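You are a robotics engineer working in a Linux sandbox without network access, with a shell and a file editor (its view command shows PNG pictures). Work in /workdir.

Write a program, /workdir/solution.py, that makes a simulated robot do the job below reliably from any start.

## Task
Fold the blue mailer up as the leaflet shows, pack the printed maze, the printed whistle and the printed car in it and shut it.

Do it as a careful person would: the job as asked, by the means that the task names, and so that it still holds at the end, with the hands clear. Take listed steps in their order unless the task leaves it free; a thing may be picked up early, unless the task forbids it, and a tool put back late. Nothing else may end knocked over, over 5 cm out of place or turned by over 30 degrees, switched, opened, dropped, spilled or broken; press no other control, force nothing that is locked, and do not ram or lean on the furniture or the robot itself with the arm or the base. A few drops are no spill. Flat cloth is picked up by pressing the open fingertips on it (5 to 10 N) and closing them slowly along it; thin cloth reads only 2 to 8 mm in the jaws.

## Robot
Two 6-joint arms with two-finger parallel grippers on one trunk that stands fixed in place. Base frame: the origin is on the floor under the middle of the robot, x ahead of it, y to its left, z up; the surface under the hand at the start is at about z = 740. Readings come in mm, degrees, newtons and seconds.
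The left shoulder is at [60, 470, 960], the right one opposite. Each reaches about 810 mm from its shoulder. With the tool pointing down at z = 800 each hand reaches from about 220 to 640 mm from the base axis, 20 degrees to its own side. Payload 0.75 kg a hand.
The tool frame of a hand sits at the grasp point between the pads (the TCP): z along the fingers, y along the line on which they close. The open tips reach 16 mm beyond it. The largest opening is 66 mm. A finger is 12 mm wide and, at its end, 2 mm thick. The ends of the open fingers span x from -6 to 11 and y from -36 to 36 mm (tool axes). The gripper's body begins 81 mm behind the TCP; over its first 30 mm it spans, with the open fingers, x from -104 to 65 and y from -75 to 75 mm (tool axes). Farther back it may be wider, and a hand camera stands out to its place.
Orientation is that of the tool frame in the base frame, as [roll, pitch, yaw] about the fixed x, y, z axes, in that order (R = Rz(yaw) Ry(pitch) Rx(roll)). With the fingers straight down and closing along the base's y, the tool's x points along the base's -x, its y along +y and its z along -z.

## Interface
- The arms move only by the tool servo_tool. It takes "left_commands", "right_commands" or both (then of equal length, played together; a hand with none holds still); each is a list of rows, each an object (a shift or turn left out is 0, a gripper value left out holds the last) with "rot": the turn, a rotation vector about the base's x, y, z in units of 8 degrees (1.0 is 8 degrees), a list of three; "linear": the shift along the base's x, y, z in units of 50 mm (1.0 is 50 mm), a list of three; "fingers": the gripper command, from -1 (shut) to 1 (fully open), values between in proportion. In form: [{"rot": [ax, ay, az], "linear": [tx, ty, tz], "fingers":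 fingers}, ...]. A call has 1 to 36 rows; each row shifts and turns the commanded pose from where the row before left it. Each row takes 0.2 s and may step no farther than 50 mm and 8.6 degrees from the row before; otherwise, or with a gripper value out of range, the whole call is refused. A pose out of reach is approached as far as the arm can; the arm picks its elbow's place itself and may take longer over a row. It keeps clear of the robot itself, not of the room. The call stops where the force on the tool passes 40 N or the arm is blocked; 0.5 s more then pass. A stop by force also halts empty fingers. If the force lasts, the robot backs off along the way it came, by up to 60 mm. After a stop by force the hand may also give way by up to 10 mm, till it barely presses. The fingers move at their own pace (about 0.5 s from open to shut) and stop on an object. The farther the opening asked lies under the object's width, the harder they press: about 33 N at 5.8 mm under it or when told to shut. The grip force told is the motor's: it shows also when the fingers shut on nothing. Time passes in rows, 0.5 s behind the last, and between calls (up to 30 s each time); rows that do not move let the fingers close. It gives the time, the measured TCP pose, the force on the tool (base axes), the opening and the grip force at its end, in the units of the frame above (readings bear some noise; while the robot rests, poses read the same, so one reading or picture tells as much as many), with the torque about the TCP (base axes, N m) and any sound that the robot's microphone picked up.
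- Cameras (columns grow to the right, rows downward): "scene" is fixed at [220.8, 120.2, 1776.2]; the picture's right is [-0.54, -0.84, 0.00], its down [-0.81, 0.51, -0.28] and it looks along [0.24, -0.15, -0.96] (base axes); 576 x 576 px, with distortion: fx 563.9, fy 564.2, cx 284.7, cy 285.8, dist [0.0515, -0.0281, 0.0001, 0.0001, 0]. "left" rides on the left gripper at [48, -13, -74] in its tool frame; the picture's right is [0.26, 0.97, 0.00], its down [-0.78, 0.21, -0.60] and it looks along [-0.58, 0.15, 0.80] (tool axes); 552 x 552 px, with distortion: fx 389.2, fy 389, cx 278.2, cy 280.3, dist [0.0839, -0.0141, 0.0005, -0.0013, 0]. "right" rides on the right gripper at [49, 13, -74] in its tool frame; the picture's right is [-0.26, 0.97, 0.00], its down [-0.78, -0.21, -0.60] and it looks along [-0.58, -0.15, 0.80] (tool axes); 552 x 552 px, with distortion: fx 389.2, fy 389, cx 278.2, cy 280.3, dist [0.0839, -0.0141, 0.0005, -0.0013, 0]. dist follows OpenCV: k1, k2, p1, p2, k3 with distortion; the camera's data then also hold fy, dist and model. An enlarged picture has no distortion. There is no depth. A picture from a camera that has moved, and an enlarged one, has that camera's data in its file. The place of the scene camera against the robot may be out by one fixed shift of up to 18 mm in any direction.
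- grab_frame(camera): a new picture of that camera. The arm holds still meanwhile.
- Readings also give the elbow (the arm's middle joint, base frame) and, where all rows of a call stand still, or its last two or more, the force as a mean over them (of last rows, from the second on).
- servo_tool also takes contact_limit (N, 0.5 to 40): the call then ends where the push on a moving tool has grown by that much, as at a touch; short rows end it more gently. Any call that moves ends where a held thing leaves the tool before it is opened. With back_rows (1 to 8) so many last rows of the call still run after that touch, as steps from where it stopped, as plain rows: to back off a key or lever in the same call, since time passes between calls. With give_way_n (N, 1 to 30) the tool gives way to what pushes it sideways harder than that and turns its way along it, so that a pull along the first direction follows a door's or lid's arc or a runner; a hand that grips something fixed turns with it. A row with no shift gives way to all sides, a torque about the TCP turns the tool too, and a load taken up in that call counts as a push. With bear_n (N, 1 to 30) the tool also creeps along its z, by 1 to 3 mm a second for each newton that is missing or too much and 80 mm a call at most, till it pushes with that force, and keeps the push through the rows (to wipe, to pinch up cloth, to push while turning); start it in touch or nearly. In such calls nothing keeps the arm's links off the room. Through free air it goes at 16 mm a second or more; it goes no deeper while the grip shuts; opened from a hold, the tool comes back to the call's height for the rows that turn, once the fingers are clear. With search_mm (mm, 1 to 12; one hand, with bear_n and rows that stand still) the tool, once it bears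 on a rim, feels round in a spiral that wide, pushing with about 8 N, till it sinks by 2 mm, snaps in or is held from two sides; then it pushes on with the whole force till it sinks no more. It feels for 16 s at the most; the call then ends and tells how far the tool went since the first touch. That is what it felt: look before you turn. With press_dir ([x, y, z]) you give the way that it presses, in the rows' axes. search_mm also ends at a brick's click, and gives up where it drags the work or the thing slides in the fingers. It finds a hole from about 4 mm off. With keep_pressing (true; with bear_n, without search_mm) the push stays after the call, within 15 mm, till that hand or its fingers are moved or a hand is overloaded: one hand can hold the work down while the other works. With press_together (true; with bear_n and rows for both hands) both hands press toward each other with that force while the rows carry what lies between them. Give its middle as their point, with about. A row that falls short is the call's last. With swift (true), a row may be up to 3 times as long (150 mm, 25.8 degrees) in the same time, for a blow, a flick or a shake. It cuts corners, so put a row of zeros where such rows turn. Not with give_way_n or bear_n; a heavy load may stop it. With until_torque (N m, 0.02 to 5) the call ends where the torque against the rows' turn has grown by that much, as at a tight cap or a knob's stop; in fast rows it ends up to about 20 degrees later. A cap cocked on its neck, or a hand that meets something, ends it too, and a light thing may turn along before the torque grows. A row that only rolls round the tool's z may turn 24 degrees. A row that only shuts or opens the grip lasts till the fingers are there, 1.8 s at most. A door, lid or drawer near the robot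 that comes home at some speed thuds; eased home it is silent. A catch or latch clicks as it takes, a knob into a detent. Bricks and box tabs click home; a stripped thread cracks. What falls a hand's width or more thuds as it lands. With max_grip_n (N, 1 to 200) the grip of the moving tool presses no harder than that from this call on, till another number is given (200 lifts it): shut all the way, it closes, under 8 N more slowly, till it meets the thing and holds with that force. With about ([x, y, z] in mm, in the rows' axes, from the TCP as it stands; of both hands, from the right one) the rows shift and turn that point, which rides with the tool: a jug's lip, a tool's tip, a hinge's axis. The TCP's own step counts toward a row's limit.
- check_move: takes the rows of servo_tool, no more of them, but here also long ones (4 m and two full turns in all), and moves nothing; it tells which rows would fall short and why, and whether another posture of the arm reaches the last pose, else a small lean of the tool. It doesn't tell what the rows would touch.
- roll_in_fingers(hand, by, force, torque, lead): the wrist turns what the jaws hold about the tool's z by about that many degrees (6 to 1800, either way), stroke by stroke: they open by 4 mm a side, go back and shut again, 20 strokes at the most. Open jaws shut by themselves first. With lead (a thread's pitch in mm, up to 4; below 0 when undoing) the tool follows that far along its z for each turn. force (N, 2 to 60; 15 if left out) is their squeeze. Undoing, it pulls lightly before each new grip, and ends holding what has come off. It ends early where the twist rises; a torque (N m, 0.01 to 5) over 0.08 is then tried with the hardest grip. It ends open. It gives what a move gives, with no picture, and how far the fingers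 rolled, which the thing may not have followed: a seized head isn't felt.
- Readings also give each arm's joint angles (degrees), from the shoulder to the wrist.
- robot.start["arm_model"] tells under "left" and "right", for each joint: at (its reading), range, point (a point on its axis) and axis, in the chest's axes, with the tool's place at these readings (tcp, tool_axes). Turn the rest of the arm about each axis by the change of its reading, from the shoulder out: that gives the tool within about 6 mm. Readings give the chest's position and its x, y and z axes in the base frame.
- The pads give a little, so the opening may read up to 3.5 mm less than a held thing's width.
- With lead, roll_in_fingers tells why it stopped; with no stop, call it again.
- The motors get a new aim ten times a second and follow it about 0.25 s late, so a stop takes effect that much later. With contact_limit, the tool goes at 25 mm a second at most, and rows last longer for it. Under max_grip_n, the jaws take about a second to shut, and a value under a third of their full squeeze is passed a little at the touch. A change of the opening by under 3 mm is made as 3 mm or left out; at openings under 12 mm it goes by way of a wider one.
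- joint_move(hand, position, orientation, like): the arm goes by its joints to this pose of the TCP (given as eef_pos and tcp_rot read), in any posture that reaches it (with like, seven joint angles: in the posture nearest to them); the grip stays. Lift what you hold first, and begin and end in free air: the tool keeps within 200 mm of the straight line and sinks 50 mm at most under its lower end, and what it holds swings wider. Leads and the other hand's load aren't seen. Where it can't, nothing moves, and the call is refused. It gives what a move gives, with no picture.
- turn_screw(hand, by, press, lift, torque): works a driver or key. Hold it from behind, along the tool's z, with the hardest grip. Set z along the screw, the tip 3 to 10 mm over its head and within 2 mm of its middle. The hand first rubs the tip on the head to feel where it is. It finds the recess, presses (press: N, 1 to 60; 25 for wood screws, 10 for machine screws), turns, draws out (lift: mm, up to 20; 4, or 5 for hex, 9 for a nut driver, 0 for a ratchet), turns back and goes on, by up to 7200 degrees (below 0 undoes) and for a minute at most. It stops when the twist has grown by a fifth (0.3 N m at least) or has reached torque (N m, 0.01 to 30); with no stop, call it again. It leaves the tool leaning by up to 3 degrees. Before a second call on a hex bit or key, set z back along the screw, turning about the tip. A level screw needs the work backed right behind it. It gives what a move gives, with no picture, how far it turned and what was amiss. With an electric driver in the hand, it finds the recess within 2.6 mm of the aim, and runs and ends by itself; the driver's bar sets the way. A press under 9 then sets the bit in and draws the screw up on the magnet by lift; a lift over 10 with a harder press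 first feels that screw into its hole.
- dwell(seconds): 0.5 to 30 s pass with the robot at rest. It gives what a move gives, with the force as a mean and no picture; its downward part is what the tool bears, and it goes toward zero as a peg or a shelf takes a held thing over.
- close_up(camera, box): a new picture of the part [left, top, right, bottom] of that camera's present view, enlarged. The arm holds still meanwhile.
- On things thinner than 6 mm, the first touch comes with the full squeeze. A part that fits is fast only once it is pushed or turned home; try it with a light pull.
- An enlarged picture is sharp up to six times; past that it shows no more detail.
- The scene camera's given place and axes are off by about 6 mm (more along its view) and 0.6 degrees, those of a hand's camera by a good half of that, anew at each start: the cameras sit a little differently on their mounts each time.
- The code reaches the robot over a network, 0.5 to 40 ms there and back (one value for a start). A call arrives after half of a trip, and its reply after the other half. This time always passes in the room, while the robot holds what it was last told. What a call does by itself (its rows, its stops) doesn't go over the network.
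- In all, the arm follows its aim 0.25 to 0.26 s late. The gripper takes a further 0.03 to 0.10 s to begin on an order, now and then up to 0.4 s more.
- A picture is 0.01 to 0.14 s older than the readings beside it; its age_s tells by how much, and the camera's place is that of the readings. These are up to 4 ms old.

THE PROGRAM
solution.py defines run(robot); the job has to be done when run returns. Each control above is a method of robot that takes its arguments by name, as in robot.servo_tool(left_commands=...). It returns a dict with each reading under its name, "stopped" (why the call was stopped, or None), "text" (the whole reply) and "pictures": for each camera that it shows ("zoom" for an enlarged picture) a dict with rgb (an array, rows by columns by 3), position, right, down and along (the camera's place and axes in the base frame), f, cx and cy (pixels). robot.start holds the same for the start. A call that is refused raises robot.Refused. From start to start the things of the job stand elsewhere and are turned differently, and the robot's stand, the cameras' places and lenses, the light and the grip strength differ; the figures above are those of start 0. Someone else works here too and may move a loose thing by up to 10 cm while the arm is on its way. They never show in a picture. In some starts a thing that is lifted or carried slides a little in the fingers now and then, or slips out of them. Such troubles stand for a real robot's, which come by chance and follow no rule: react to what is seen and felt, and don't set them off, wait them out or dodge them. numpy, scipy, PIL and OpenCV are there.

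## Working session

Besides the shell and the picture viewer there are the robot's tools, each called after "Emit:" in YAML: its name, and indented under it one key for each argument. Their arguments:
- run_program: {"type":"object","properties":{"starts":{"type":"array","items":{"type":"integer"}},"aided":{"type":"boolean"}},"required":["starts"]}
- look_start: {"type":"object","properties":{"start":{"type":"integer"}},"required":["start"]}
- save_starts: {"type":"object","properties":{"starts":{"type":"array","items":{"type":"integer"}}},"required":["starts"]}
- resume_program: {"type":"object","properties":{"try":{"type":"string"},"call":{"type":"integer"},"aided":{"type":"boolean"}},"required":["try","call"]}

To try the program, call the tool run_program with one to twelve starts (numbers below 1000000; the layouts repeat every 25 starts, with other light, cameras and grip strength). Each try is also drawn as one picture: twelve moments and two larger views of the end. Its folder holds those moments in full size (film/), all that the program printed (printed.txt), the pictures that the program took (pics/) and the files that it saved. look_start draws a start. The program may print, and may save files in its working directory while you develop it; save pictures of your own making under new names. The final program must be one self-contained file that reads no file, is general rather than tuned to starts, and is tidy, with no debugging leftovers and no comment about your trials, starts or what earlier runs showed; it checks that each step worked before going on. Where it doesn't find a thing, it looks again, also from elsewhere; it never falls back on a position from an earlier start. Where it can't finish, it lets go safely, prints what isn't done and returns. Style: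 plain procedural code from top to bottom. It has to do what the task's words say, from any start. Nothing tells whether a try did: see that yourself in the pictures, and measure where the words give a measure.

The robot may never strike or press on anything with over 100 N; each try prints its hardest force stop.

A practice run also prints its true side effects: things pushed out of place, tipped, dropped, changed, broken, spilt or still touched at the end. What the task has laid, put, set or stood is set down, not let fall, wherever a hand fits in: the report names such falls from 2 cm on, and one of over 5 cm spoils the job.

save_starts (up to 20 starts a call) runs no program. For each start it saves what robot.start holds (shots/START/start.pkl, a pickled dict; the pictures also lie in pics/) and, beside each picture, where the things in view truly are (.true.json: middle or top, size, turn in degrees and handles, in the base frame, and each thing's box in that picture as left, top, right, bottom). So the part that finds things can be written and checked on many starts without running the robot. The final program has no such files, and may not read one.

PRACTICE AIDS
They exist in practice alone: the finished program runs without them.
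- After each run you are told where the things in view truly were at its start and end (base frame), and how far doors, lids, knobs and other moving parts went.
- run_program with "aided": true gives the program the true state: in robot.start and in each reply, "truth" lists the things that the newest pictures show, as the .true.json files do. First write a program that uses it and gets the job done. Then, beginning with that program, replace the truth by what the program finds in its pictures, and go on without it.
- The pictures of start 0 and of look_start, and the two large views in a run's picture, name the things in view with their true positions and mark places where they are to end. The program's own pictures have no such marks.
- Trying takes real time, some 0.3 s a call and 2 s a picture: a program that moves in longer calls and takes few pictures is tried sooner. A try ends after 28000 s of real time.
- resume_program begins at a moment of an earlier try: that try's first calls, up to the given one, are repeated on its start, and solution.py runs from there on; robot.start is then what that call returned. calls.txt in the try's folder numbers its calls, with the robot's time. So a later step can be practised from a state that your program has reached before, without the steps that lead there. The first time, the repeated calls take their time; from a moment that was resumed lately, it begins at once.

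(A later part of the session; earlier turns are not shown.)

Emit:
run_program:
  starts: [15,17,18,19,21,22,23,20,3,5,11,14]
  aided: true

```text
start 15: the program ran to its end; ended at 1922 s after 859 calls; force stops 7, the hardest at 40 N; side effects: none; picture: runs/082_start15/film.png
truly, at the start (base frame, mm): blue mailer middle [304.0, -137.0, 741.0], turned -89.0 degrees; printed maze middle [382.0, 263.0, 748.0], turned -157.0 degrees; blue mailer inside top [308.0, -137.0, 743.0], turned -89.0 degrees; printed whistle middle [569.0, 77.0, 748.0], turned -37.0 degrees; printed car middle [356.0, 168.0, 749.0], turned -134.0 degrees; blue mailer back wall middle [395.0, -136.0, 741.0], turned to -0.0 degrees (shut 90.0, open 0.0); blue mailer lid middle [485.0, -134.0, 741.0], turned to -0.0 degrees (shut 90.0, open 0.0); blue mailer left back ear middle [392.0, -20.0, 741.0], turned to 0.0 degrees (shut 90.0, open 0.0); blue mailer left lid wing middle [484.0, -28.0, 741.0], turned to 0.0 degrees (shut 90.0, open 0.0); blue mailer right back ear middle [396.0, -252.0, 741.0], turned to 0.0 degrees (shut 90.0, open 0.0); blue mailer right lid wing middle [487.0, -241.0, 741.0], turned to 0.0 degrees (shut 90.0, open 0.0); blue mailer left outer wall middle [302.0, -11.0, 741.0], turned to -0.0 degrees (shut 90.0, open 0.0); blue mailer tuck flap middle [571.0, -133.0, 741.0], turned to -0.0 degrees (shut 90.0, open 0.0); blue mailer right outer wall middle [306.0, -263.0, 741.0], turned to -0.0 degrees (shut 90.0, open 0.0); blue mailer left wall top middle [301.0, 25.0, 741.0], turned to 0.0 degrees (shut 90.0, open 0.0); blue mailer front wall middle [213.0, -139.0, 741.0], turned to 0.0 degrees (shut 90.0, open 0.0)
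truly, at the end (base frame, mm): blue mailer middle [393.0, -15.0, 741.0], turned -91.0 degrees; printed maze middle [410.0, -13.0, 751.0], turned 180.0 degrees; blue mailer inside top [397.0, -15.0, 743.0], turned -91.0 degrees; printed whistle middle [412.0, 39.0, 751.0], turned -19.0 degrees; printed car middle [408.0, -67.0, 752.0], turned 179.0 degrees; transfer tape middle [235.0, 280.0, 750.0], turned -99.0 degrees; blue mailer right wall top middle [391.0, -105.0, 807.0], turned to 81.1 degrees (shut 90.0, open 0.0); blue mailer right outer wall middle [391.0, -108.0, 774.0], turned to 89.6 degrees (shut 90.0, open 0.0); blue mailer right inner wall middle [391.0, -101.0, 776.0], turned to 98.2 degrees (shut 90.0, open 0.0); blue mailer right lid wing middle [392.0, -93.0, 780.0], turned to 99.8 degrees (shut 90.0, open 0.0); blue mailer left wall top middle [395.0, 76.0, 807.0], turned to 87.9 degrees (shut 90.0, open 0.0); blue mailer left outer wall middle [395.0, 79.0, 774.0], turned to 89.6 degrees (shut 90.0, open 0.0); blue mailer left front ear middle [362.0, 76.0, 773.0], turned to 89.5 degrees (shut 90.0, open 0.0); blue mailer left inner wall middle [395.0, 72.0, 775.0], turned to 91.5 degrees (shut 90.0, open 0.0); blue mailer left lid wing middle [395.0, 63.0, 780.0], turned to 99.1 degrees (shut 90.0, open 0.0); blue mailer lid middle [393.0, -15.0, 804.0], turned to 91.2 degrees (shut 90.0, open 0.0)
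truly, parts that move: blue mailer back wall turns from 90 (shut) to 0 (open) degrees: -0 at the start, -0.1 to 139.5 on the way, 91.1 at the end; blue mailer lid turns from 90 (shut) to 0 (open) degrees: -0 at the start, -4 to 91.2 on the way, 91.2 at the end; blue mailer left back ear turns from 90 (shut) to 0 (open) degrees: 0 at the start, -22 to 153.5 on the way, 89.5 at the end; blue mailer left lid wing turns from 90 (shut) to 0 (open) degrees: 0 at the start, 0 to 165.5 on the way, 99.1 at the end; blue mailer right back ear turns from 90 (shut) to 0 (open) degrees: 0 at the start, -22 to 155.4 on the way, 89.5 at the end; blue mailer right lid wing turns from 90 (shut) to 0 (open) degrees: 0 at the start, -22.4 to 166.8 on the way, 99.8 at the end; blue mailer left outer wall turns from 90 (shut) to 0 (open) degrees: -0 at the start, -0.2 to 90.5 on the way, 89.6 at the end; blue mailer tuck flap turns from 90 (shut) to 0 (open) degrees: -0 at the start, -0 to 115.1 on the way, 88.5 at the end
Not done: the left wing is not inside

start 17: the program ran to its end; ended at 1728 s after 754 calls; force stops 2, the hardest at 40 N; side effects: none; picture: runs/082_start17/film.png
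truly, at the start (base frame, mm): blue mailer middle [312.0, -73.0, 741.0], turned -123.0 degrees; printed maze middle [355.0, 224.0, 748.0], turned 174.0 degrees; blue mailer inside top [316.0, -75.0, 743.0], turned -123.0 degrees; printed whistle middle [561.0, 127.0, 748.0], turned -91.0 degrees; printed car middle [494.0, 166.0, 749.0], turned -137.0 degrees; blue mailer back wall middle [389.0, -123.0, 741.0], turned to -0.0 degrees (shut 90.0, open 0.0); blue mailer left outer wall middle [381.0, 33.0, 741.0], turned to -0.0 degrees (shut 90.0, open 0.0); blue mailer left back ear middle [451.0, -25.0, 741.0], turned to 0.0 degrees (shut 90.0, open 0.0); blue mailer front wall middle [236.0, -23.0, 741.0], turned to 0.0 degrees (shut 90.0, open 0.0); blue mailer left wall top middle [401.0, 63.0, 741.0], turned to 0.0 degrees (shut 90.0, open 0.0); blue mailer left front ear middle [300.0, 74.0, 741.0], turned to -0.0 degrees (shut 90.0, open 0.0); blue mailer right outer wall middle [243.0, -178.0, 741.0], turned to -0.0 degrees (shut 90.0, open 0.0); blue mailer right back ear middle [324.0, -219.0, 741.0], turned to 0.0 degrees (shut 90.0, open 0.0); blue mailer lid middle [464.0, -172.0, 741.0], turned to -0.0 degrees (shut 90.0, open 0.0); blue mailer left inner wall middle [420.0, 92.0, 741.0], turned to 0.0 degrees (shut 90.0, open 0.0); blue mailer left lid wing middle [523.0, -83.0, 741.0], turned to 0.0 degrees (shut 90.0, open 0.0)
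truly, at the end (base frame, mm): blue mailer middle [388.0, -10.0, 741.0], turned -91.0 degrees; printed maze middle [406.0, -9.0, 751.0], turned 180.0 degrees; blue mailer inside top [392.0, -10.0, 743.0], turned -91.0 degrees; printed whistle middle [410.0, 42.0, 751.0], turned -19.0 degrees; printed car middle [402.0, -60.0, 752.0], turned -179.0 degrees; transfer tape middle [285.0, 230.0, 750.0], turned -99.0 degrees; blue mailer right wall top middle [387.0, -100.0, 807.0], turned to 81.1 degrees (shut 90.0, open 0.0); blue mailer right outer wall middle [387.0, -104.0, 774.0], turned to 89.6 degrees (shut 90.0, open 0.0); blue mailer right inner wall middle [387.0, -96.0, 776.0], turned to 98.2 degrees (shut 90.0, open 0.0); blue mailer right lid wing middle [388.0, -89.0, 780.0], turned to 97.5 degrees (shut 90.0, open 0.0); blue mailer left wall top middle [390.0, 80.0, 806.0], turned to 91.3 degrees (shut 90.0, open 0.0); blue mailer left outer wall middle [390.0, 83.0, 774.0], turned to 89.6 degrees (shut 90.0, open 0.0); blue mailer left front ear middle [357.0, 81.0, 773.0], turned to 89.5 degrees (shut 90.0, open 0.0); blue mailer left inner wall middle [390.0, 76.0, 774.0], turned to 88.0 degrees (shut 90.0, open 0.0); blue mailer left lid wing middle [390.0, 69.0, 780.0], turned to 97.2 degrees (shut 90.0, open 0.0); blue mailer lid middle [389.0, -10.0, 804.0], turned to 91.2 degrees (shut 90.0, open 0.0)
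truly, parts that move: blue mailer back wall turns from 90 (shut) to 0 (open) degrees: -0 at the start, -0.1 to 139.6 on the way, 91.1 at the end; blue mailer left outer wall turns from 90 (shut) to 0 (open) degrees: -0 at the start, -0.2 to 90.4 on the way, 89.6 at the end; blue mailer left back ear turns from 90 (shut) to 0 (open) degrees: 0 at the start, -21 to 153.6 on the way, 89.5 at the end; blue mailer front wall turns from 90 (shut) to 0 (open) degrees: 0 at the start, 0 to 148.2 on the way, 89.3 at the end; blue mailer left wall top turns from 90 (shut) to 0 (open) degrees: 0 at the start, -0.3 to 98.6 on the way, 91.3 at the end; blue mailer left front ear turns from 90 (shut) to 0 (open) degrees: -0 at the start, -27.8 to 152.3 on the way, 89.5 at the end; blue mailer right outer wall turns from 90 (shut) to 0 (open) degrees: -0 at the start, -0.1 to 90.4 on the way, 89.6 at the end; blue mailer right back ear turns from 90 (shut) to 0 (open) degrees: 0 at the start, -21 to 154.4 on the way, 89.5 at the end
ok

start 18: the program ran to its end; ended at 1896 s after 793 calls; force stops 2, the hardest at 40 N; side effects: none; picture: runs/082_start18/film.png
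truly, at the start (base frame, mm): blue mailer middle [328.0, -47.0, 741.0], turned -56.0 degrees; printed maze middle [327.0, 223.0, 748.0], turned -163.0 degrees; blue mailer inside top [332.0, -45.0, 743.0], turned -56.0 degrees; printed whistle middle [565.0, 237.0, 748.0], turned -79.0 degrees; printed car middle [494.0, 227.0, 749.0], turned 174.0 degrees; transfer tape middle [285.0, 330.0, 750.0], turned -99.0 degrees; blue mailer left lid wing middle [421.0, 142.0, 741.0], turned to 0.0 degrees (shut 90.0, open 0.0); blue mailer front wall middle [253.0, -98.0, 741.0], turned to 0.0 degrees (shut 90.0, open 0.0); blue mailer left front ear middle [189.0, -1.0, 741.0], turned to -0.0 degrees (shut 90.0, open 0.0); blue mailer left outer wall middle [258.0, 58.0, 741.0], turned to -0.0 degrees (shut 90.0, open 0.0); blue mailer tuck flap middle [551.0, 102.0, 741.0], turned to -0.0 degrees (shut 90.0, open 0.0); blue mailer left back ear middle [339.0, 100.0, 741.0], turned to 0.0 degrees (shut 90.0, open 0.0); blue mailer back wall middle [405.0, 4.0, 741.0], turned to -0.0 degrees (shut 90.0, open 0.0); blue mailer left wall top middle [238.0, 87.0, 741.0], turned to 0.0 degrees (shut 90.0, open 0.0); blue mailer right front ear middle [318.0, -194.0, 741.0], turned to -0.0 degrees (shut 90.0, open 0.0); blue mailer lid middle [479.0, 54.0, 741.0], turned to -0.0 degrees (shut 90.0, open 0.0)
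truly, at the end (base frame, mm): blue mailer middle [387.0, -23.0, 741.0], turned -92.0 degrees; printed maze middle [402.0, -21.0, 751.0], turned 180.0 degrees; blue mailer inside top [391.0, -23.0, 743.0], turned -92.0 degrees; printed whistle middle [404.0, 31.0, 751.0], turned -14.0 degrees; printed car middle [401.0, -77.0, 752.0], turned 178.0 degrees; blue mailer right wall top middle [384.0, -113.0, 807.0], turned to 80.9 degrees (shut 90.0, open 0.0); blue mailer right outer wall middle [384.0, -116.0, 774.0], turned to 89.6 degrees (shut 90.0, open 0.0); blue mailer right inner wall middle [384.0, -109.0, 776.0], turned to 98.4 degrees (shut 90.0, open 0.0); blue mailer right lid wing middle [385.0, -101.0, 780.0], turned to 100.0 degrees (shut 90.0, open 0.0); blue mailer left wall top middle [390.0, 67.0, 807.0], turned to 81.2 degrees (shut 90.0, open 0.0); blue mailer left outer wall middle [390.0, 71.0, 774.0], turned to 89.6 degrees (shut 90.0, open 0.0); blue mailer left front ear middle [357.0, 68.0, 773.0], turned to 89.5 degrees (shut 90.0, open 0.0); blue mailer left inner wall middle [390.0, 64.0, 776.0], turned to 98.1 degrees (shut 90.0, open 0.0); blue mailer left lid wing middle [390.0, 57.0, 780.0], turned to 95.4 degrees (shut 90.0, open 0.0); blue mailer lid middle [387.0, -23.0, 804.0], turned to 91.2 degrees (shut 90.0, open 0.0); blue mailer front wall middle [328.0, -21.0, 774.0], turned to 89.3 degrees (shut 90.0, open 0.0)
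truly, parts that move: blue mailer left lid wing turns from 90 (shut) to 0 (open) degrees: 0 at the start, 0 to 159.5 on the way, 95.4 at the end; blue mailer front wall turns from 90 (shut) to 0 (open) degrees: 0 at the start, 0 to 148.9 on the way, 89.3 at the end; blue mailer left front ear turns from 90 (shut) to 0 (open) degrees: -0 at the start, -30.2 to 149.9 on the way, 89.5 at the end; blue mailer left outer wall turns from 90 (shut) to 0 (open) degrees: -0 at the start, -0.2 to 90.4 on the way, 89.6 at the end; blue mailer tuck flap turns from 90 (shut) to 0 (open) degrees: -0 at the start, -0 to 114.1 on the way, 88.4 at the end; blue mailer left back ear turns from 90 (shut) to 0 (open) degrees: 0 at the start, -21 to 150.6 on the way, 89.5 at the end; blue mailer back wall turns from 90 (shut) to 0 (open) degrees: -0 at the start, -0.1 to 139.2 on the way, 91.1 at the end; blue mailer left wall top turns from 90 (shut) to 0 (open) degrees: 0 at the start, -0.4 to 99.2 on the way, 81.2 at the end
ok

start 19: the program ran to its end; ended at 1617 s after 688 calls; force stops 1, the hardest at 45 N; side effects: none; picture: runs/082_start19/film.png
truly, at the start (base frame, mm): blue mailer middle [338.0, -56.0, 741.0], turned -121.0 degrees; printed maze middle [452.0, 262.0, 748.0], turned 177.0 degrees; blue mailer inside top [341.0, -58.0, 743.0], turned -121.0 degrees; printed whistle middle [570.0, 56.0, 748.0], turned -108.0 degrees; printed car middle [566.0, 221.0, 749.0], turned 163.0 degrees; transfer tape middle [285.0, 230.0, 750.0], turned -99.0 degrees; blue mailer left inner wall middle [438.0, 114.0, 741.0], turned to 0.0 degrees (shut 90.0, open 0.0); blue mailer left front ear middle [319.0, 90.0, 741.0], turned to -0.0 degrees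 (shut 90.0, open 0.0); blue mailer left wall top middle [420.0, 84.0, 741.0], turned to 0.0 degrees (shut 90.0, open 0.0); blue mailer front wall middle [259.0, -9.0, 741.0], turned to 0.0 degrees (shut 90.0, open 0.0); blue mailer left outer wall middle [402.0, 53.0, 741.0], turned to -0.0 degrees (shut 90.0, open 0.0); blue mailer right front ear middle [201.0, -110.0, 741.0], turned to -0.0 degrees (shut 90.0, open 0.0); blue mailer right outer wall middle [274.0, -164.0, 741.0], turned to -0.0 degrees (shut 90.0, open 0.0); blue mailer right wall top middle [255.0, -195.0, 741.0], turned to 0.0 degrees (shut 90.0, open 0.0); blue mailer back wall middle [417.0, -102.0, 741.0], turned to -0.0 degrees (shut 90.0, open 0.0); blue mailer right back ear middle [356.0, -202.0, 741.0], turned to 0.0 degrees (shut 90.0, open 0.0)
truly, at the end (base frame, mm): blue mailer middle [396.0, -13.0, 741.0], turned -89.0 degrees; printed maze middle [410.0, -11.0, 751.0], turned -180.0 degrees; blue mailer inside top [400.0, -13.0, 743.0], turned -89.0 degrees; printed whistle middle [413.0, 40.0, 751.0], turned -17.0 degrees; printed car middle [410.0, -64.0, 752.0], turned -178.0 degrees; transfer tape middle [285.0, 230.0, 750.0], turned -99.0 degrees; blue mailer right wall top middle [398.0, -103.0, 807.0], turned to 82.1 degrees (shut 90.0, open 0.0); blue mailer right outer wall middle [398.0, -106.0, 774.0], turned to 89.6 degrees (shut 90.0, open 0.0); blue mailer right inner wall middle [398.0, -99.0, 775.0], turned to 97.2 degrees (shut 90.0, open 0.0); blue mailer right lid wing middle [399.0, -91.0, 780.0], turned to 99.3 degrees (shut 90.0, open 0.0); blue mailer left wall top middle [395.0, 78.0, 807.0], turned to 88.9 degrees (shut 90.0, open 0.0); blue mailer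 left outer wall middle [395.0, 81.0, 774.0], turned to 89.6 degrees (shut 90.0, open 0.0); blue mailer left inner wall middle [395.0, 74.0, 775.0], turned to 90.4 degrees (shut 90.0, open 0.0); blue mailer left lid wing middle [396.0, 67.0, 780.0], turned to 94.7 degrees (shut 90.0, open 0.0); blue mailer lid middle [397.0, -13.0, 804.0], turned to 91.5 degrees (shut 90.0, open 0.0); blue mailer front wall middle [337.0, -13.0, 774.0], turned to 89.4 degrees (shut 90.0, open 0.0)
truly, parts that move: blue mailer left inner wall turns from 90 (shut) to 0 (open) degrees: 0 at the start, 0 to 110.1 on the way, 90.4 at the end; blue mailer left front ear turns from 90 (shut) to 0 (open) degrees: -0 at the start, -27.1 to 150.3 on the way, 89.5 at the end; blue mailer left wall top turns from 90 (shut) to 0 (open) degrees: 0 at the start, -0.3 to 99.2 on the way, 88.9 at the end; blue mailer front wall turns from 90 (shut) to 0 (open) degrees: 0 at the start, 0 to 147.6 on the way, 89.4 at the end; blue mailer left outer wall turns from 90 (shut) to 0 (open) degrees: -0 at the start, -0.2 to 90.4 on the way, 89.6 at the end; blue mailer right front ear turns from 90 (shut) to 0 (open) degrees: -0 at the start, -27.1 to 150.6 on the way, 89.5 at the end; blue mailer right outer wall turns from 90 (shut) to 0 (open) degrees: -0 at the start, -0.1 to 90.4 on the way, 89.6 at the end; blue mailer right wall top turns from 90 (shut) to 0 (open) degrees: 0 at the start, 0 to 99.6 on the way, 82.1 at the end
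Not done: the left wing is not inside

start 21: the program ran to its end; ended at 1537 s after 655 calls; force stops 0; side effects: none; picture: runs/082_start21/film.png
truly, at the start (base frame, mm): blue mailer middle [345.0, -199.0, 741.0], turned -68.0 degrees; printed maze middle [426.0, 280.0, 748.0], turned -150.0 degrees; blue mailer inside top [349.0, -198.0, 743.0], turned -68.0 degrees; printed whistle middle [535.0, 118.0, 748.0], turned -75.0 degrees; printed car middle [519.0, 197.0, 749.0], turned 172.0 degrees; blue mailer front wall middle [260.0, -233.0, 741.0], turned to 0.0 degrees (shut 90.0, open 0.0); blue mailer left outer wall middle [298.0, -82.0, 741.0], turned to -0.0 degrees (shut 90.0, open 0.0); blue mailer left front ear middle [218.0, -125.0, 741.0], turned to -0.0 degrees (shut 90.0, open 0.0); blue mailer back wall middle [430.0, -165.0, 741.0], turned to -0.0 degrees (shut 90.0, open 0.0); blue mailer left inner wall middle [272.0, -16.0, 741.0], turned to 0.0 degrees (shut 90.0, open 0.0); transfer tape middle [285.0, 230.0, 750.0], turned -99.0 degrees; blue mailer left wall top middle [285.0, -49.0, 741.0], turned to 0.0 degrees (shut 90.0, open 0.0); blue mailer left back ear middle [386.0, -58.0, 741.0], turned to 0.0 degrees (shut 90.0, open 0.0); blue mailer right outer wall middle [391.0, -316.0, 741.0], turned to -0.0 degrees (shut 90.0, open 0.0); blue mailer right front ear middle [304.0, -341.0, 741.0], turned to -0.0 degrees (shut 90.0, open 0.0); blue mailer right back ear middle [472.0, -274.0, 741.0], turned to 0.0 degrees (shut 90.0, open 0.0)
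truly, at the end (base frame, mm): blue mailer middle [339.0, 269.0, 755.0], turned -85.0 degrees; printed maze middle [375.0, 242.0, 757.0], turned 178.0 degrees; printed whistle middle [367.0, 282.0, 758.0], turned 165.0 degrees; printed car middle [374.0, 205.0, 759.0], turned 178.0 degrees; blue mailer left wall top middle [345.0, 361.0, 818.0], turned to 84.0 degrees (shut 90.0, open 0.0); blue mailer lid middle [353.0, 271.0, 816.0], turned to 91.3 degrees (shut 90.0, open 0.0); blue mailer left lid wing middle [341.0, 349.0, 792.0], turned to 96.9 degrees (shut 90.0, open 0.0); blue mailer left inner wall middle [338.0, 356.0, 787.0], turned to 95.4 degrees (shut 90.0, open 0.0); blue mailer left front ear middle [305.0, 357.0, 792.0], turned to 89.5 degrees (shut 90.0, open 0.0); blue mailer left outer wall middle [337.0, 363.0, 786.0], turned to 89.6 degrees (shut 90.0, open 0.0); blue mailer front wall middle [288.0, 265.0, 799.0], turned to 89.4 degrees (shut 90.0, open 0.0); blue mailer tuck flap middle [291.0, 265.0, 798.0], turned to 88.3 degrees (shut 90.0, open 0.0); blue mailer back wall middle [403.0, 276.0, 773.0], turned to 90.9 degrees (shut 90.0, open 0.0); blue mailer right wall top middle [362.0, 181.0, 818.0], turned to 81.8 degrees (shut 90.0, open 0.0); blue mailer right lid wing middle [356.0, 189.0, 792.0], turned to 90.5 degrees (shut 90.0, open 0.0); blue mailer right inner wall middle [355.0, 184.0, 788.0], turned to 97.5 degrees (shut 90.0, open 0.0)
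truly, parts that move: blue mailer front wall turns from 90 (shut) to 0 (open) degrees: 0 at the start, 0 to 149.2 on the way, 89.4 at the end; blue mailer left outer wall turns from 90 (shut) to 0 (open) degrees: -0 at the start, -0.2 to 90.4 on the way, 89.6 at the end; blue mailer left front ear turns from 90 (shut) to 0 (open) degrees: -0 at the start, -31.4 to 149.7 on the way, 89.5 at the end; blue mailer back wall turns from 90 (shut) to 0 (open) degrees: -0 at the start, -0.1 to 92.3 on the way, 90.9 at the end; blue mailer left inner wall turns from 90 (shut) to 0 (open) degrees: 0 at the start, 0 to 108.8 on the way, 95.4 at the end; blue mailer left wall top turns from 90 (shut) to 0 (open) degrees: 0 at the start, -0.2 to 99.2 on the way, 84 at the end; blue mailer left back ear turns from 90 (shut) to 0 (open) degrees: 0 at the start, -27 to 152.4 on the way, 89.5 at the end; blue mailer right outer wall turns from 90 (shut) to 0 (open) degrees: -0 at the start, -0.1 to 90.4 on the way, 89.6 at the end
ok

start 22: the program ran to its end; ended at 1533 s after 644 calls; force stops 0; side effects: none; picture: runs/082_start22/film.png
truly, at the start (base frame, mm): blue mailer middle [337.0, -72.0, 741.0], turned -121.0 degrees; printed maze middle [371.0, 252.0, 748.0], turned 164.0 degrees; blue mailer inside top [341.0, -74.0, 743.0], turned -121.0 degrees; printed whistle middle [568.0, 46.0, 748.0], turned -62.0 degrees; printed car middle [549.0, 184.0, 749.0], turned -132.0 degrees; transfer tape middle [285.0, 230.0, 750.0], turned -99.0 degrees; blue mailer back wall middle [416.0, -120.0, 741.0], turned to -0.0 degrees (shut 90.0, open 0.0); blue mailer right outer wall middle [272.0, -180.0, 741.0], turned to -0.0 degrees (shut 90.0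, open 0.0); blue mailer right back ear middle [355.0, -218.0, 741.0], turned to 0.0 degrees (shut 90.0, open 0.0); blue mailer left inner wall middle [439.0, 97.0, 741.0], turned to 0.0 degrees (shut 90.0, open 0.0); blue mailer front wall middle [259.0, -25.0, 741.0], turned to 0.0 degrees (shut 90.0, open 0.0); blue mailer right wall top middle [254.0, -211.0, 741.0], turned to 0.0 degrees (shut 90.0, open 0.0); blue mailer right front ear middle [200.0, -126.0, 741.0], turned to -0.0 degrees (shut 90.0, open 0.0); blue mailer left wall top middle [421.0, 66.0, 741.0], turned to 0.0 degrees (shut 90.0, open 0.0); blue mailer left front ear middle [320.0, 74.0, 741.0], turned to -0.0 degrees (shut 90.0, open 0.0); blue mailer left outer wall middle [402.0, 36.0, 741.0], turned to -0.0 degrees (shut 90.0, open 0.0)
truly, at the end (base frame, mm): blue mailer middle [395.0, -17.0, 741.0], turned -90.0 degrees; printed maze middle [414.0, -18.0, 751.0], turned 180.0 degrees; blue mailer inside top [399.0, -17.0, 743.0], turned -90.0 degrees; printed whistle middle [414.0, 32.0, 751.0], turned -14.0 degrees; printed car middle [412.0, -68.0, 752.0], turned -180.0 degrees; transfer tape middle [285.0, 230.0, 750.0], turned -99.0 degrees; blue mailer right wall top middle [395.0, -107.0, 807.0], turned to 83.0 degrees (shut 90.0, open 0.0); blue mailer right outer wall middle [395.0, -110.0, 774.0], turned to 89.6 degrees (shut 90.0, open 0.0); blue mailer right inner wall middle [395.0, -103.0, 775.0], turned to 96.4 degrees (shut 90.0, open 0.0); blue mailer right lid wing middle [396.0, -94.0, 780.0], turned to 100.6 degrees (shut 90.0, open 0.0); blue mailer left wall top middle [396.0, 74.0, 807.0], turned to 87.1 degrees (shut 90.0, open 0.0); blue mailer left outer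 wall middle [396.0, 77.0, 774.0], turned to 89.6 degrees (shut 90.0, open 0.0); blue mailer left inner wall middle [396.0, 70.0, 775.0], turned to 92.3 degrees (shut 90.0, open 0.0); blue mailer left lid wing middle [397.0, 63.0, 780.0], turned to 96.4 degrees (shut 90.0, open 0.0); blue mailer lid middle [396.0, -17.0, 804.0], turned to 91.5 degrees (shut 90.0, open 0.0); blue mailer front wall middle [336.0, -16.0, 774.0], turned to 89.4 degrees (shut 90.0, open 0.0)
truly, parts that move: blue mailer back wall turns from 90 (shut) to 0 (open) degrees: -0 at the start, -0.1 to 92.3 on the way, 90.8 at the end; blue mailer right outer wall turns from 90 (shut) to 0 (open) degrees: -0 at the start, -0.1 to 90.4 on the way, 89.6 at the end; blue mailer right back ear turns from 90 (shut) to 0 (open) degrees: 0 at the start, -24.4 to 152.1 on the way, 89.5 at the end; blue mailer left inner wall turns from 90 (shut) to 0 (open) degrees: 0 at the start, 0 to 109.1 on the way, 92.3 at the end; blue mailer front wall turns from 90 (shut) to 0 (open) degrees: 0 at the start, 0 to 146.8 on the way, 89.4 at the end; blue mailer right wall top turns from 90 (shut) to 0 (open) degrees: 0 at the start, -0.6 to 99.6 on the way, 83 at the end; blue mailer right front ear turns from 90 (shut) to 0 (open) degrees: -0 at the start, -24.6 to 151.2 on the way, 89.5 at the end; blue mailer left wall top turns from 90 (shut) to 0 (open) degrees: 0 at the start, -0.3 to 99.2 on the way, 87.1 at the end
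ok

start 23: the program ran to its end; ended at 1660 s after 695 calls; force stops 1, the hardest at 40 N; side effects: none; picture: runs/082_start23/film.png
truly, at the start (base frame, mm): blue mailer middle [344.0, -55.0, 741.0], turned -123.0 degrees; printed maze middle [359.0, 212.0, 748.0], turned -176.0 degrees; blue mailer inside top [347.0, -57.0, 743.0], turned -123.0 degrees; printed whistle middle [579.0, 118.0, 748.0], turned -101.0 degrees; printed car middle [450.0, 233.0, 749.0], turned -173.0 degrees; blue mailer back wall middle [421.0, -106.0, 741.0], turned to -0.0 degrees (shut 90.0, open 0.0); transfer tape middle [285.0, 230.0, 750.0], turned -99.0 degrees; blue mailer front wall middle [268.0, -5.0, 741.0], turned to 0.0 degrees (shut 90.0, open 0.0); blue mailer right outer wall middle [275.0, -160.0, 741.0], turned to -0.0 degrees (shut 90.0, open 0.0); blue mailer right back ear middle [355.0, -202.0, 741.0], turned to 0.0 degrees (shut 90.0, open 0.0); blue mailer left front ear middle [333.0, 92.0, 741.0], turned to -0.0 degrees (shut 90.0, open 0.0); blue mailer right front ear middle [205.0, -102.0, 741.0], turned to -0.0 degrees (shut 90.0, open 0.0); blue mailer right wall top middle [255.0, -190.0, 741.0], turned to 0.0 degrees (shut 90.0, open 0.0); blue mailer left outer wall middle [414.0, 50.0, 741.0], turned to -0.0 degrees (shut 90.0, open 0.0); blue mailer left inner wall middle [453.0, 109.0, 741.0], turned to 0.0 degrees (shut 90.0, open 0.0); blue mailer left back ear middle [483.0, -8.0, 741.0], turned to 0.0 degrees (shut 90.0, open 0.0)
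truly, at the end (base frame, mm): blue mailer middle [387.0, -16.0, 741.0], turned -90.0 degrees; printed maze middle [405.0, -13.0, 751.0], turned -180.0 degrees; blue mailer inside top [391.0, -16.0, 743.0], turned -90.0 degrees; printed whistle middle [401.0, 43.0, 751.0], turned 164.0 degrees; printed car middle [400.0, -66.0, 752.0], turned -179.0 degrees; transfer tape middle [285.0, 230.0, 750.0], turned -99.0 degrees; blue mailer right wall top middle [387.0, -106.0, 807.0], turned to 80.5 degrees (shut 90.0, open 0.0); blue mailer right outer wall middle [387.0, -109.0, 774.0], turned to 89.6 degrees (shut 90.0, open 0.0); blue mailer right front ear middle [354.0, -106.0, 773.0], turned to 89.5 degrees (shut 90.0, open 0.0); blue mailer right inner wall middle [387.0, -102.0, 776.0], turned to 98.7 degrees (shut 90.0, open 0.0); blue mailer right lid wing middle [388.0, -96.0, 780.0], turned to 94.7 degrees (shut 90.0, open 0.0); blue mailer left wall top middle [388.0, 75.0, 807.0], turned to 89.0 degrees (shut 90.0, open 0.0); blue mailer right back ear middle [419.0, -106.0, 772.0], turned to 89.5 degrees (shut 90.0, open 0.0); blue mailer left outer wall middle [388.0, 78.0, 774.0], turned to 89.6 degrees (shut 90.0, open 0.0); blue mailer left inner wall middle [388.0, 71.0, 775.0], turned to 90.4 degrees (shut 90.0, open 0.0); blue mailer left lid wing middle [388.0, 64.0, 780.0], turned to 95.3 degrees (shut 90.0, open 0.0)
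truly, parts that move: blue mailer back wall turns from 90 (shut) to 0 (open) degrees: -0 at the start, -0.1 to 139.7 on the way, 91.1 at the end; blue mailer front wall turns from 90 (shut) to 0 (open) degrees: 0 at the start, 0 to 149 on the way, 89.3 at the end; blue mailer right outer wall turns from 90 (shut) to 0 (open) degrees: -0 at the start, -0.1 to 90.4 on the way, 89.6 at the end; blue mailer right back ear turns from 90 (shut) to 0 (open) degrees: 0 at the start, -23.9 to 152.9 on the way, 89.5 at the end; blue mailer left front ear turns from 90 (shut) to 0 (open) degrees: -0 at the start, -30.4 to 151.9 on the way, 89.5 at the end; blue mailer right front ear turns from 90 (shut) to 0 (open) degrees: -0 at the start, -30.4 to 150.8 on the way, 89.5 at the end; blue mailer right wall top turns from 90 (shut) to 0 (open) degrees: 0 at the start, -0.5 to 99.5 on the way, 80.5 at the end; blue mailer left outer wall turns from 90 (shut) to 0 (open) degrees: -0 at the start, -0.2 to 90.4 on the way, 89.6 at the end
Not done: the left wing is not inside

start 20: the program ran to its end; ended at 1607 s after 687 calls; force stops 1, the hardest at 40 N; side effects: none; picture: runs/082_start20/film.png
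truly, at the start (base frame, mm): blue mailer middle [309.0, -36.0, 741.0], turned -117.0 degrees; printed maze middle [335.0, 259.0, 748.0], turned -142.0 degrees; blue mailer inside top [312.0, -38.0, 743.0], turned -117.0 degrees; printed whistle middle [612.0, 132.0, 748.0], turned -71.0 degrees; printed car middle [461.0, 242.0, 749.0], turned -177.0 degrees; blue mailer left inner wall middle [398.0, 139.0, 741.0], turned to 0.0 degrees (shut 90.0, open 0.0); transfer tape middle [235.0, 280.0, 750.0], turned -99.0 degrees; blue mailer left wall top middle [382.0, 108.0, 741.0], turned to 0.0 degrees (shut 90.0, open 0.0); blue mailer left outer wall middle [366.0, 76.0, 741.0], turned to -0.0 degrees (shut 90.0, open 0.0); blue mailer left front ear middle [281.0, 108.0, 741.0], turned to -0.0 degrees (shut 90.0, open 0.0); blue mailer front wall middle [227.0, 5.0, 741.0], turned to 0.0 degrees (shut 90.0, open 0.0); blue mailer right outer wall middle [252.0, -149.0, 741.0], turned to -0.0 degrees (shut 90.0, open 0.0); blue mailer back wall middle [391.0, -78.0, 741.0], turned to -0.0 degrees (shut 90.0, open 0.0); blue mailer right front ear middle [176.0, -99.0, 741.0], turned to -0.0 degrees (shut 90.0, open 0.0); blue mailer right wall top middle [236.0, -181.0, 741.0], turned to 0.0 degrees (shut 90.0, open 0.0); blue mailer right back ear middle [337.0, -181.0, 741.0], turned to 0.0 degrees (shut 90.0, open 0.0)
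truly, at the end (base frame, mm): blue mailer middle [396.0, -12.0, 741.0], turned -89.0 degrees; printed maze middle [410.0, -11.0, 751.0], turned -178.0 degrees; blue mailer inside top [400.0, -12.0, 743.0], turned -89.0 degrees; printed whistle middle [413.0, 37.0, 751.0], turned -16.0 degrees; printed car middle [412.0, -66.0, 752.0], turned -178.0 degrees; transfer tape middle [235.0, 280.0, 750.0], turned -99.0 degrees; blue mailer right wall top middle [398.0, -102.0, 806.0], turned to 91.6 degrees (shut 90.0, open 0.0); blue mailer right outer wall middle [398.0, -105.0, 774.0], turned to 89.6 degrees (shut 90.0, open 0.0); blue mailer right inner wall middle [397.0, -98.0, 774.0], turned to 87.8 degrees (shut 90.0, open 0.0); blue mailer right lid wing middle [398.0, -92.0, 780.0], turned to 94.5 degrees (shut 90.0, open 0.0); blue mailer left wall top middle [394.0, 78.0, 807.0], turned to 86.9 degrees (shut 90.0, open 0.0); blue mailer left outer wall middle [394.0, 82.0, 774.0], turned to 89.6 degrees (shut 90.0, open 0.0); blue mailer left front ear middle [361.0, 78.0, 773.0], turned to 89.6 degrees (shut 90.0, open 0.0); blue mailer left inner wall middle [394.0, 75.0, 775.0], turned to 92.5 degrees (shut 90.0, open 0.0); blue mailer left lid wing middle [395.0, 67.0, 780.0], turned to 97.0 degrees (shut 90.0, open 0.0); blue mailer lid middle [396.0, -12.0, 804.0], turned to 91.2 degrees (shut 90.0, open 0.0)
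truly, parts that move: blue mailer left inner wall turns from 90 (shut) to 0 (open) degrees: 0 at the start, 0 to 109.5 on the way, 92.5 at the end; blue mailer left wall top turns from 90 (shut) to 0 (open) degrees: 0 at the start, -0.3 to 99.3 on the way, 86.9 at the end; blue mailer left outer wall turns from 90 (shut) to 0 (open) degrees: -0 at the start, -0.2 to 90.4 on the way, 89.6 at the end; blue mailer left front ear turns from 90 (shut) to 0 (open) degrees: -0 at the start, -30 to 152.9 on the way, 89.6 at the end; blue mailer front wall turns from 90 (shut) to 0 (open) degrees: 0 at the start, 0 to 148.9 on the way, 89.3 at the end; blue mailer right outer wall turns from 90 (shut) to 0 (open) degrees: -0 at the start, -0.1 to 90.4 on the way, 89.6 at the end; blue mailer back wall turns from 90 (shut) to 0 (open) degrees: -0 at the start, -0.1 to 139.8 on the way, 91 at the end; blue mailer right front ear turns from 90 (shut) to 0 (open) degrees: -0 at the start, -30 to 156 on the way, 89.5 at the end
Not done: the left wing is not inside

start 3: the program ran to its end; ended at 1726 s after 746 calls; force stops 3, the hardest at 40 N; side effects: none; picture: runs/082_start3/film.png
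truly, at the start (base frame, mm): blue mailer middle [325.0, -43.0, 741.0], turned -85.0 degrees; printed maze middle [397.0, 268.0, 748.0], turned -177.0 degrees; blue mailer inside top [329.0, -43.0, 743.0], turned -85.0 degrees; printed whistle middle [603.0, 107.0, 748.0], turned -79.0 degrees; printed car middle [510.0, 215.0, 749.0], turned -163.0 degrees; blue mailer back wall middle [417.0, -36.0, 741.0], turned to -0.0 degrees (shut 90.0, open 0.0); blue mailer right outer wall middle [336.0, -169.0, 741.0], turned to -0.0 degrees (shut 90.0, open 0.0); blue mailer front wall middle [234.0, -51.0, 741.0], turned to 0.0 degrees (shut 90.0, open 0.0); blue mailer right back ear middle [425.0, -152.0, 741.0], turned to 0.0 degrees (shut 90.0, open 0.0); blue mailer left outer wall middle [315.0, 82.0, 741.0], turned to -0.0 degrees (shut 90.0, open 0.0); blue mailer right wall top middle [339.0, -205.0, 741.0], turned to 0.0 degrees (shut 90.0, open 0.0); blue mailer left back ear middle [406.0, 80.0, 741.0], turned to 0.0 degrees (shut 90.0, open 0.0); blue mailer right front ear middle [245.0, -167.0, 741.0], turned to -0.0 degrees (shut 90.0, open 0.0); blue mailer lid middle [506.0, -29.0, 741.0], turned to -0.0 degrees (shut 90.0, open 0.0); blue mailer left front ear middle [226.0, 65.0, 741.0], turned to -0.0 degrees (shut 90.0, open 0.0); blue mailer right lid wing middle [515.0, -134.0, 741.0], turned to 0.0 degrees (shut 90.0, open 0.0)
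truly, at the end (base frame, mm): blue mailer middle [398.0, -18.0, 741.0], turned -90.0 degrees; printed maze middle [416.0, -18.0, 751.0], turned 180.0 degrees; blue mailer inside top [402.0, -18.0, 743.0], turned -90.0 degrees; printed whistle middle [418.0, 33.0, 751.0], turned -15.0 degrees; printed car middle [413.0, -70.0, 752.0], turned -179.0 degrees; transfer tape middle [285.0, 230.0, 750.0], turned -99.0 degrees; blue mailer right wall top middle [398.0, -108.0, 807.0], turned to 81.2 degrees (shut 90.0, open 0.0); blue mailer right outer wall middle [397.0, -111.0, 774.0], turned to 89.6 degrees (shut 90.0, open 0.0); blue mailer right inner wall middle [398.0, -104.0, 776.0], turned to 98.1 degrees (shut 90.0, open 0.0); blue mailer right lid wing middle [399.0, -97.0, 780.0], turned to 96.9 degrees (shut 90.0, open 0.0); blue mailer left wall top middle [399.0, 72.0, 807.0], turned to 87.3 degrees (shut 90.0, open 0.0); blue mailer left outer wall middle [399.0, 76.0, 774.0], turned to 89.6 degrees (shut 90.0, open 0.0); blue mailer left front ear middle [366.0, 73.0, 773.0], turned to 89.5 degrees (shut 90.0, open 0.0); blue mailer left inner wall middle [399.0, 69.0, 775.0], turned to 92.1 degrees (shut 90.0, open 0.0); blue mailer left lid wing middle [400.0, 61.0, 780.0], turned to 96.7 degrees (shut 90.0, open 0.0); blue mailer lid middle [399.0, -18.0, 804.0], turned to 91.4 degrees (shut 90.0, open 0.0)
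truly, parts that move: blue mailer back wall turns from 90 (shut) to 0 (open) degrees: -0 at the start, -0.1 to 138.9 on the way, 90.9 at the end; blue mailer right outer wall turns from 90 (shut) to 0 (open) degrees: -0 at the start, -0.1 to 90.4 on the way, 89.6 at the end; blue mailer front wall turns from 90 (shut) to 0 (open) degrees: 0 at the start, 0 to 149.4 on the way, 89.4 at the end; blue mailer right back ear turns from 90 (shut) to 0 (open) degrees: 0 at the start, -19.2 to 153.9 on the way, 89.5 at the end; blue mailer left outer wall turns from 90 (shut) to 0 (open) degrees: -0 at the start, -0.2 to 90.4 on the way, 89.6 at the end; blue mailer right wall top turns from 90 (shut) to 0 (open) degrees: 0 at the start, -0.8 to 99.6 on the way, 81.2 at the end; blue mailer left back ear turns from 90 (shut) to 0 (open) degrees: 0 at the start, -19.2 to 151.9 on the way, 89.5 at the end; blue mailer right front ear turns from 90 (shut) to 0 (open) degrees: -0 at the start, -32.2 to 148.6 on the way, 89.5 at the end
ok

start 5: the program ran to its end; ended at 1585 s after 673 calls; force stops 1, the hardest at 40 N; side effects: none; picture: runs/082_start5/film.png
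truly, at the start (base frame, mm): blue mailer middle [297.0, -59.0, 741.0], turned -75.0 degrees; printed maze middle [422.0, 209.0, 748.0], turned -171.0 degrees; blue mailer inside top [301.0, -58.0, 743.0], turned -75.0 degrees; printed whistle middle [569.0, 135.0, 748.0], turned -95.0 degrees; printed car middle [546.0, 260.0, 749.0], turned 171.0 degrees; blue mailer back wall middle [386.0, -36.0, 741.0], turned to -0.0 degrees (shut 90.0, open 0.0); blue mailer right back ear middle [414.0, -149.0, 741.0], turned to 0.0 degrees (shut 90.0, open 0.0); blue mailer left back ear middle [355.0, 76.0, 741.0], turned to 0.0 degrees (shut 90.0, open 0.0); blue mailer right outer wall middle [329.0, -181.0, 741.0], turned to -0.0 degrees (shut 90.0, open 0.0); blue mailer lid middle [473.0, -13.0, 741.0], turned to -0.0 degrees (shut 90.0, open 0.0); blue mailer left outer wall middle [265.0, 63.0, 741.0], turned to -0.0 degrees (shut 90.0, open 0.0); blue mailer front wall middle [209.0, -82.0, 741.0], turned to 0.0 degrees (shut 90.0, open 0.0); blue mailer right wall top middle [338.0, -216.0, 741.0], turned to 0.0 degrees (shut 90.0, open 0.0); blue mailer right lid wing middle [500.0, -116.0, 741.0], turned to 0.0 degrees (shut 90.0, open 0.0); blue mailer left lid wing middle [446.0, 90.0, 741.0], turned to 0.0 degrees (shut 90.0, open 0.0); blue mailer left wall top middle [256.0, 97.0, 741.0], turned to 0.0 degrees (shut 90.0, open 0.0)
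truly, at the end (base frame, mm): blue mailer middle [388.0, -18.0, 741.0], turned -90.0 degrees; printed maze middle [405.0, -19.0, 751.0], turned 180.0 degrees; blue mailer inside top [392.0, -18.0, 743.0], turned -90.0 degrees; printed whistle middle [399.0, 38.0, 751.0], turned 164.0 degrees; printed car middle [402.0, -68.0, 752.0], turned 180.0 degrees; transfer tape middle [285.0, 280.0, 750.0], turned -99.0 degrees; blue mailer right wall top middle [387.0, -109.0, 807.0], turned to 81.4 degrees (shut 90.0, open 0.0); blue mailer right outer wall middle [387.0, -112.0, 774.0], turned to 89.6 degrees (shut 90.0, open 0.0); blue mailer right inner wall middle [387.0, -105.0, 776.0], turned to 97.9 degrees (shut 90.0, open 0.0); blue mailer right lid wing middle [388.0, -98.0, 780.0], turned to 96.8 degrees (shut 90.0, open 0.0); blue mailer right back ear middle [419.0, -109.0, 772.0], turned to 89.5 degrees (shut 90.0, open 0.0); blue mailer left wall top middle [389.0, 72.0, 807.0], turned to 89.2 degrees (shut 90.0, open 0.0); blue mailer left outer wall middle [389.0, 75.0, 774.0], turned to 89.6 degrees (shut 90.0, open 0.0); blue mailer left front ear middle [356.0, 72.0, 773.0], turned to 89.5 degrees (shut 90.0, open 0.0); blue mailer left inner wall middle [389.0, 68.0, 775.0], turned to 90.2 degrees (shut 90.0, open 0.0); blue mailer left lid wing middle [389.0, 60.0, 780.0], turned to 97.4 degrees (shut 90.0, open 0.0)
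truly, parts that move: blue mailer back wall turns from 90 (shut) to 0 (open) degrees: -0 at the start, -0.1 to 139.5 on the way, 91.1 at the end; blue mailer right back ear turns from 90 (shut) to 0 (open) degrees: 0 at the start, -22.7 to 152.7 on the way, 89.5 at the end; blue mailer left back ear turns from 90 (shut) to 0 (open) degrees: 0 at the start, -22.7 to 151.3 on the way, 89.5 at the end; blue mailer right outer wall turns from 90 (shut) to 0 (open) degrees: -0 at the start, -0.1 to 90.4 on the way, 89.6 at the end; blue mailer lid turns from 90 (shut) to 0 (open) degrees: -0 at the start, -4.3 to 91.2 on the way, 91.2 at the end; blue mailer left outer wall turns from 90 (shut) to 0 (open) degrees: -0 at the start, -0.2 to 90.4 on the way, 89.6 at the end; blue mailer front wall turns from 90 (shut) to 0 (open) degrees: 0 at the start, 0 to 148.2 on the way, 89.2 at the end; blue mailer right wall top turns from 90 (shut) to 0 (open) degrees: 0 at the start, -0.2 to 99.6 on the way, 81.4 at the end
Not done: the left wing is not inside

start 11: the program ran to its end; ended at 1477 s after 616 calls; force stops 0; side effects: none; picture: runs/082_start11/film.png
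truly, at the start (base frame, mm): blue mailer middle [308.0, -82.0, 741.0], turned -84.0 degrees; printed maze middle [320.0, 250.0, 748.0], turned 166.0 degrees; blue mailer inside top [312.0, -82.0, 743.0], turned -84.0 degrees; printed whistle middle [442.0, 162.0, 748.0], turned -54.0 degrees; printed car middle [444.0, 268.0, 749.0], turned -165.0 degrees; blue mailer back wall middle [399.0, -73.0, 741.0], turned to -0.0 degrees (shut 90.0, open 0.0); blue mailer right back ear middle [409.0, -189.0, 741.0], turned to 0.0 degrees (shut 90.0, open 0.0); blue mailer right outer wall middle [321.0, -208.0, 741.0], turned to -0.0 degrees (shut 90.0, open 0.0); blue mailer front wall middle [217.0, -92.0, 741.0], turned to 0.0 degrees (shut 90.0, open 0.0); blue mailer left back ear middle [386.0, 42.0, 741.0], turned to 0.0 degrees (shut 90.0, open 0.0); blue mailer left outer wall middle [295.0, 43.0, 741.0], turned to -0.0 degrees (shut 90.0, open 0.0); blue mailer lid middle [489.0, -64.0, 741.0], turned to -0.0 degrees (shut 90.0, open 0.0); blue mailer right wall top middle [324.0, -244.0, 741.0], turned to 0.0 degrees (shut 90.0, open 0.0); blue mailer right front ear middle [230.0, -207.0, 741.0], turned to -0.0 degrees (shut 90.0, open 0.0); blue mailer left wall top middle [292.0, 79.0, 741.0], turned to 0.0 degrees (shut 90.0, open 0.0); blue mailer left front ear middle [207.0, 24.0, 741.0], turned to -0.0 degrees (shut 90.0, open 0.0)
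truly, at the end (base frame, mm): blue mailer middle [390.0, -18.0, 741.0], turned -90.0 degrees; printed maze middle [407.0, -20.0, 751.0], turned 180.0 degrees; blue mailer inside top [394.0, -18.0, 743.0], turned -90.0 degrees; printed whistle middle [409.0, 33.0, 751.0], turned -17.0 degrees; printed car middle [406.0, -71.0, 752.0], turned 180.0 degrees; transfer tape middle [235.0, 280.0, 750.0], turned -99.0 degrees; blue mailer right wall top middle [390.0, -109.0, 807.0], turned to 81.0 degrees (shut 90.0, open 0.0); blue mailer right outer wall middle [390.0, -112.0, 774.0], turned to 89.6 degrees (shut 90.0, open 0.0); blue mailer right inner wall middle [390.0, -105.0, 776.0], turned to 98.3 degrees (shut 90.0, open 0.0); blue mailer right lid wing middle [391.0, -97.0, 780.0], turned to 98.2 degrees (shut 90.0, open 0.0); blue mailer left wall top middle [391.0, 72.0, 807.0], turned to 86.5 degrees (shut 90.0, open 0.0); blue mailer left outer wall middle [391.0, 75.0, 774.0], turned to 89.6 degrees (shut 90.0, open 0.0); blue mailer left front ear middle [357.0, 72.0, 773.0], turned to 89.5 degrees (shut 90.0, open 0.0); blue mailer left inner wall middle [390.0, 68.0, 775.0], turned to 92.8 degrees (shut 90.0, open 0.0); blue mailer left lid wing middle [392.0, 60.0, 780.0], turned to 97.5 degrees (shut 90.0, open 0.0); blue mailer lid middle [391.0, -18.0, 804.0], turned to 91.5 degrees (shut 90.0, open 0.0)
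truly, parts that move: blue mailer back wall turns from 90 (shut) to 0 (open) degrees: -0 at the start, -0.1 to 139.6 on the way, 90.8 at the end; blue mailer right back ear turns from 90 (shut) to 0 (open) degrees: 0 at the start, -24.4 to 150.9 on the way, 89.5 at the end; blue mailer right outer wall turns from 90 (shut) to 0 (open) degrees: -0 at the start, -0.1 to 90.4 on the way, 89.6 at the end; blue mailer front wall turns from 90 (shut) to 0 (open) degrees: 0 at the start, 0 to 148 on the way, 89.4 at the end; blue mailer left back ear turns from 90 (shut) to 0 (open) degrees: 0 at the start, -24.4 to 151.4 on the way, 89.5 at the end; blue mailer left outer wall turns from 90 (shut) to 0 (open) degrees: -0 at the start, -0.2 to 90.4 on the way, 89.6 at the end; blue mailer lid turns from 90 (shut) to 0 (open) degrees: -0 at the start, -4 to 91.5 on the way, 91.5 at the end; blue mailer right wall top turns from 90 (shut) to 0 (open) degrees: 0 at the start, -0.5 to 99.5 on the way, 81 at the end
ok

start 14: the program ran to its end; ended at 1544 s after 652 calls; force stops 0; side effects: none; picture: runs/082_start14/film.png
truly, at the start (base frame, mm): blue mailer middle [301.0, -44.0, 741.0], turned -58.0 degrees; printed maze middle [458.0, 281.0, 748.0], turned 153.0 degrees; blue mailer inside top [304.0, -42.0, 743.0], turned -58.0 degrees; printed whistle middle [576.0, 109.0, 748.0], turned -70.0 degrees; printed car middle [580.0, 188.0, 749.0], turned -157.0 degrees; transfer tape middle [285.0, 230.0, 750.0], turned -99.0 degrees; blue mailer front wall middle [223.0, -92.0, 741.0], turned to 0.0 degrees (shut 90.0, open 0.0); blue mailer left lid wing middle [399.0, 142.0, 741.0], turned to 0.0 degrees (shut 90.0, open 0.0); blue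 mailer right front ear middle [285.0, -191.0, 741.0], turned to -0.0 degrees (shut 90.0, open 0.0); blue mailer right outer wall middle [367.0, -151.0, 741.0], turned to -0.0 degrees (shut 90.0, open 0.0); blue mailer back wall middle [378.0, 4.0, 741.0], turned to -0.0 degrees (shut 90.0, open 0.0); blue mailer left front ear middle [163.0, 7.0, 741.0], turned to -0.0 degrees (shut 90.0, open 0.0); blue mailer left outer wall middle [234.0, 63.0, 741.0], turned to -0.0 degrees (shut 90.0, open 0.0); blue mailer right wall top middle [386.0, -182.0, 741.0], turned to 0.0 degrees (shut 90.0, open 0.0); blue mailer right back ear middle [438.0, -96.0, 741.0], turned to 0.0 degrees (shut 90.0, open 0.0); blue mailer left wall top middle [215.0, 93.0, 741.0], turned to 0.0 degrees (shut 90.0, open 0.0)
truly, at the end (base frame, mm): blue mailer middle [398.0, -20.0, 741.0], turned -91.0 degrees; printed maze middle [412.0, -18.0, 751.0], turned 89.0 degrees; blue mailer inside top [402.0, -20.0, 743.0], turned -91.0 degrees; printed whistle middle [418.0, 30.0, 751.0], turned -19.0 degrees; printed car middle [412.0, -72.0, 752.0], turned 178.0 degrees; transfer tape middle [285.0, 230.0, 750.0], turned -99.0 degrees; blue mailer right wall top middle [396.0, -110.0, 807.0], turned to 81.8 degrees (shut 90.0, open 0.0); blue mailer right outer wall middle [396.0, -113.0, 774.0], turned to 89.6 degrees (shut 90.0, open 0.0); blue mailer right inner wall middle [396.0, -106.0, 775.0], turned to 97.5 degrees (shut 90.0, open 0.0); blue mailer right lid wing middle [397.0, -99.0, 780.0], turned to 97.1 degrees (shut 90.0, open 0.0); blue mailer left wall top middle [400.0, 71.0, 807.0], turned to 87.2 degrees (shut 90.0, open 0.0); blue mailer left outer wall middle [400.0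, 74.0, 774.0], turned to 89.6 degrees (shut 90.0, open 0.0); blue mailer left front ear middle [366.0, 71.0, 773.0], turned to 89.7 degrees (shut 90.0, open 0.0); blue mailer left inner wall middle [399.0, 67.0, 775.0], turned to 92.2 degrees (shut 90.0, open 0.0); blue mailer left lid wing middle [400.0, 59.0, 780.0], turned to 97.0 degrees (shut 90.0, open 0.0); blue mailer lid middle [398.0, -20.0, 804.0], turned to 91.1 degrees (shut 90.0, open 0.0)
truly, parts that move: blue mailer front wall turns from 90 (shut) to 0 (open) degrees: 0 at the start, 0 to 148.8 on the way, 89.2 at the end; blue mailer left lid wing turns from 90 (shut) to 0 (open) degrees: 0 at the start, 0 to 162.1 on the way, 97 at the end; blue mailer right front ear turns from 90 (shut) to 0 (open) degrees: -0 at the start, -29.7 to 150.1 on the way, 89.5 at the end; blue mailer right outer wall turns from 90 (shut) to 0 (open) degrees: -0 at the start, -0.1 to 90.4 on the way, 89.6 at the end; blue mailer back wall turns from 90 (shut) to 0 (open) degrees: -0 at the start, -0.1 to 139.4 on the way, 91.1 at the end; blue mailer left front ear turns from 90 (shut) to 0 (open) degrees: -0 at the start, -29.7 to 153.6 on the way, 89.7 at the end; blue mailer left outer wall turns from 90 (shut) to 0 (open) degrees: -0 at the start, -0.2 to 90.4 on the way, 89.6 at the end; blue mailer right wall top turns from 90 (shut) to 0 (open) degrees: 0 at the start, 0 to 99.4 on the way, 81.8 at the end
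ok
```

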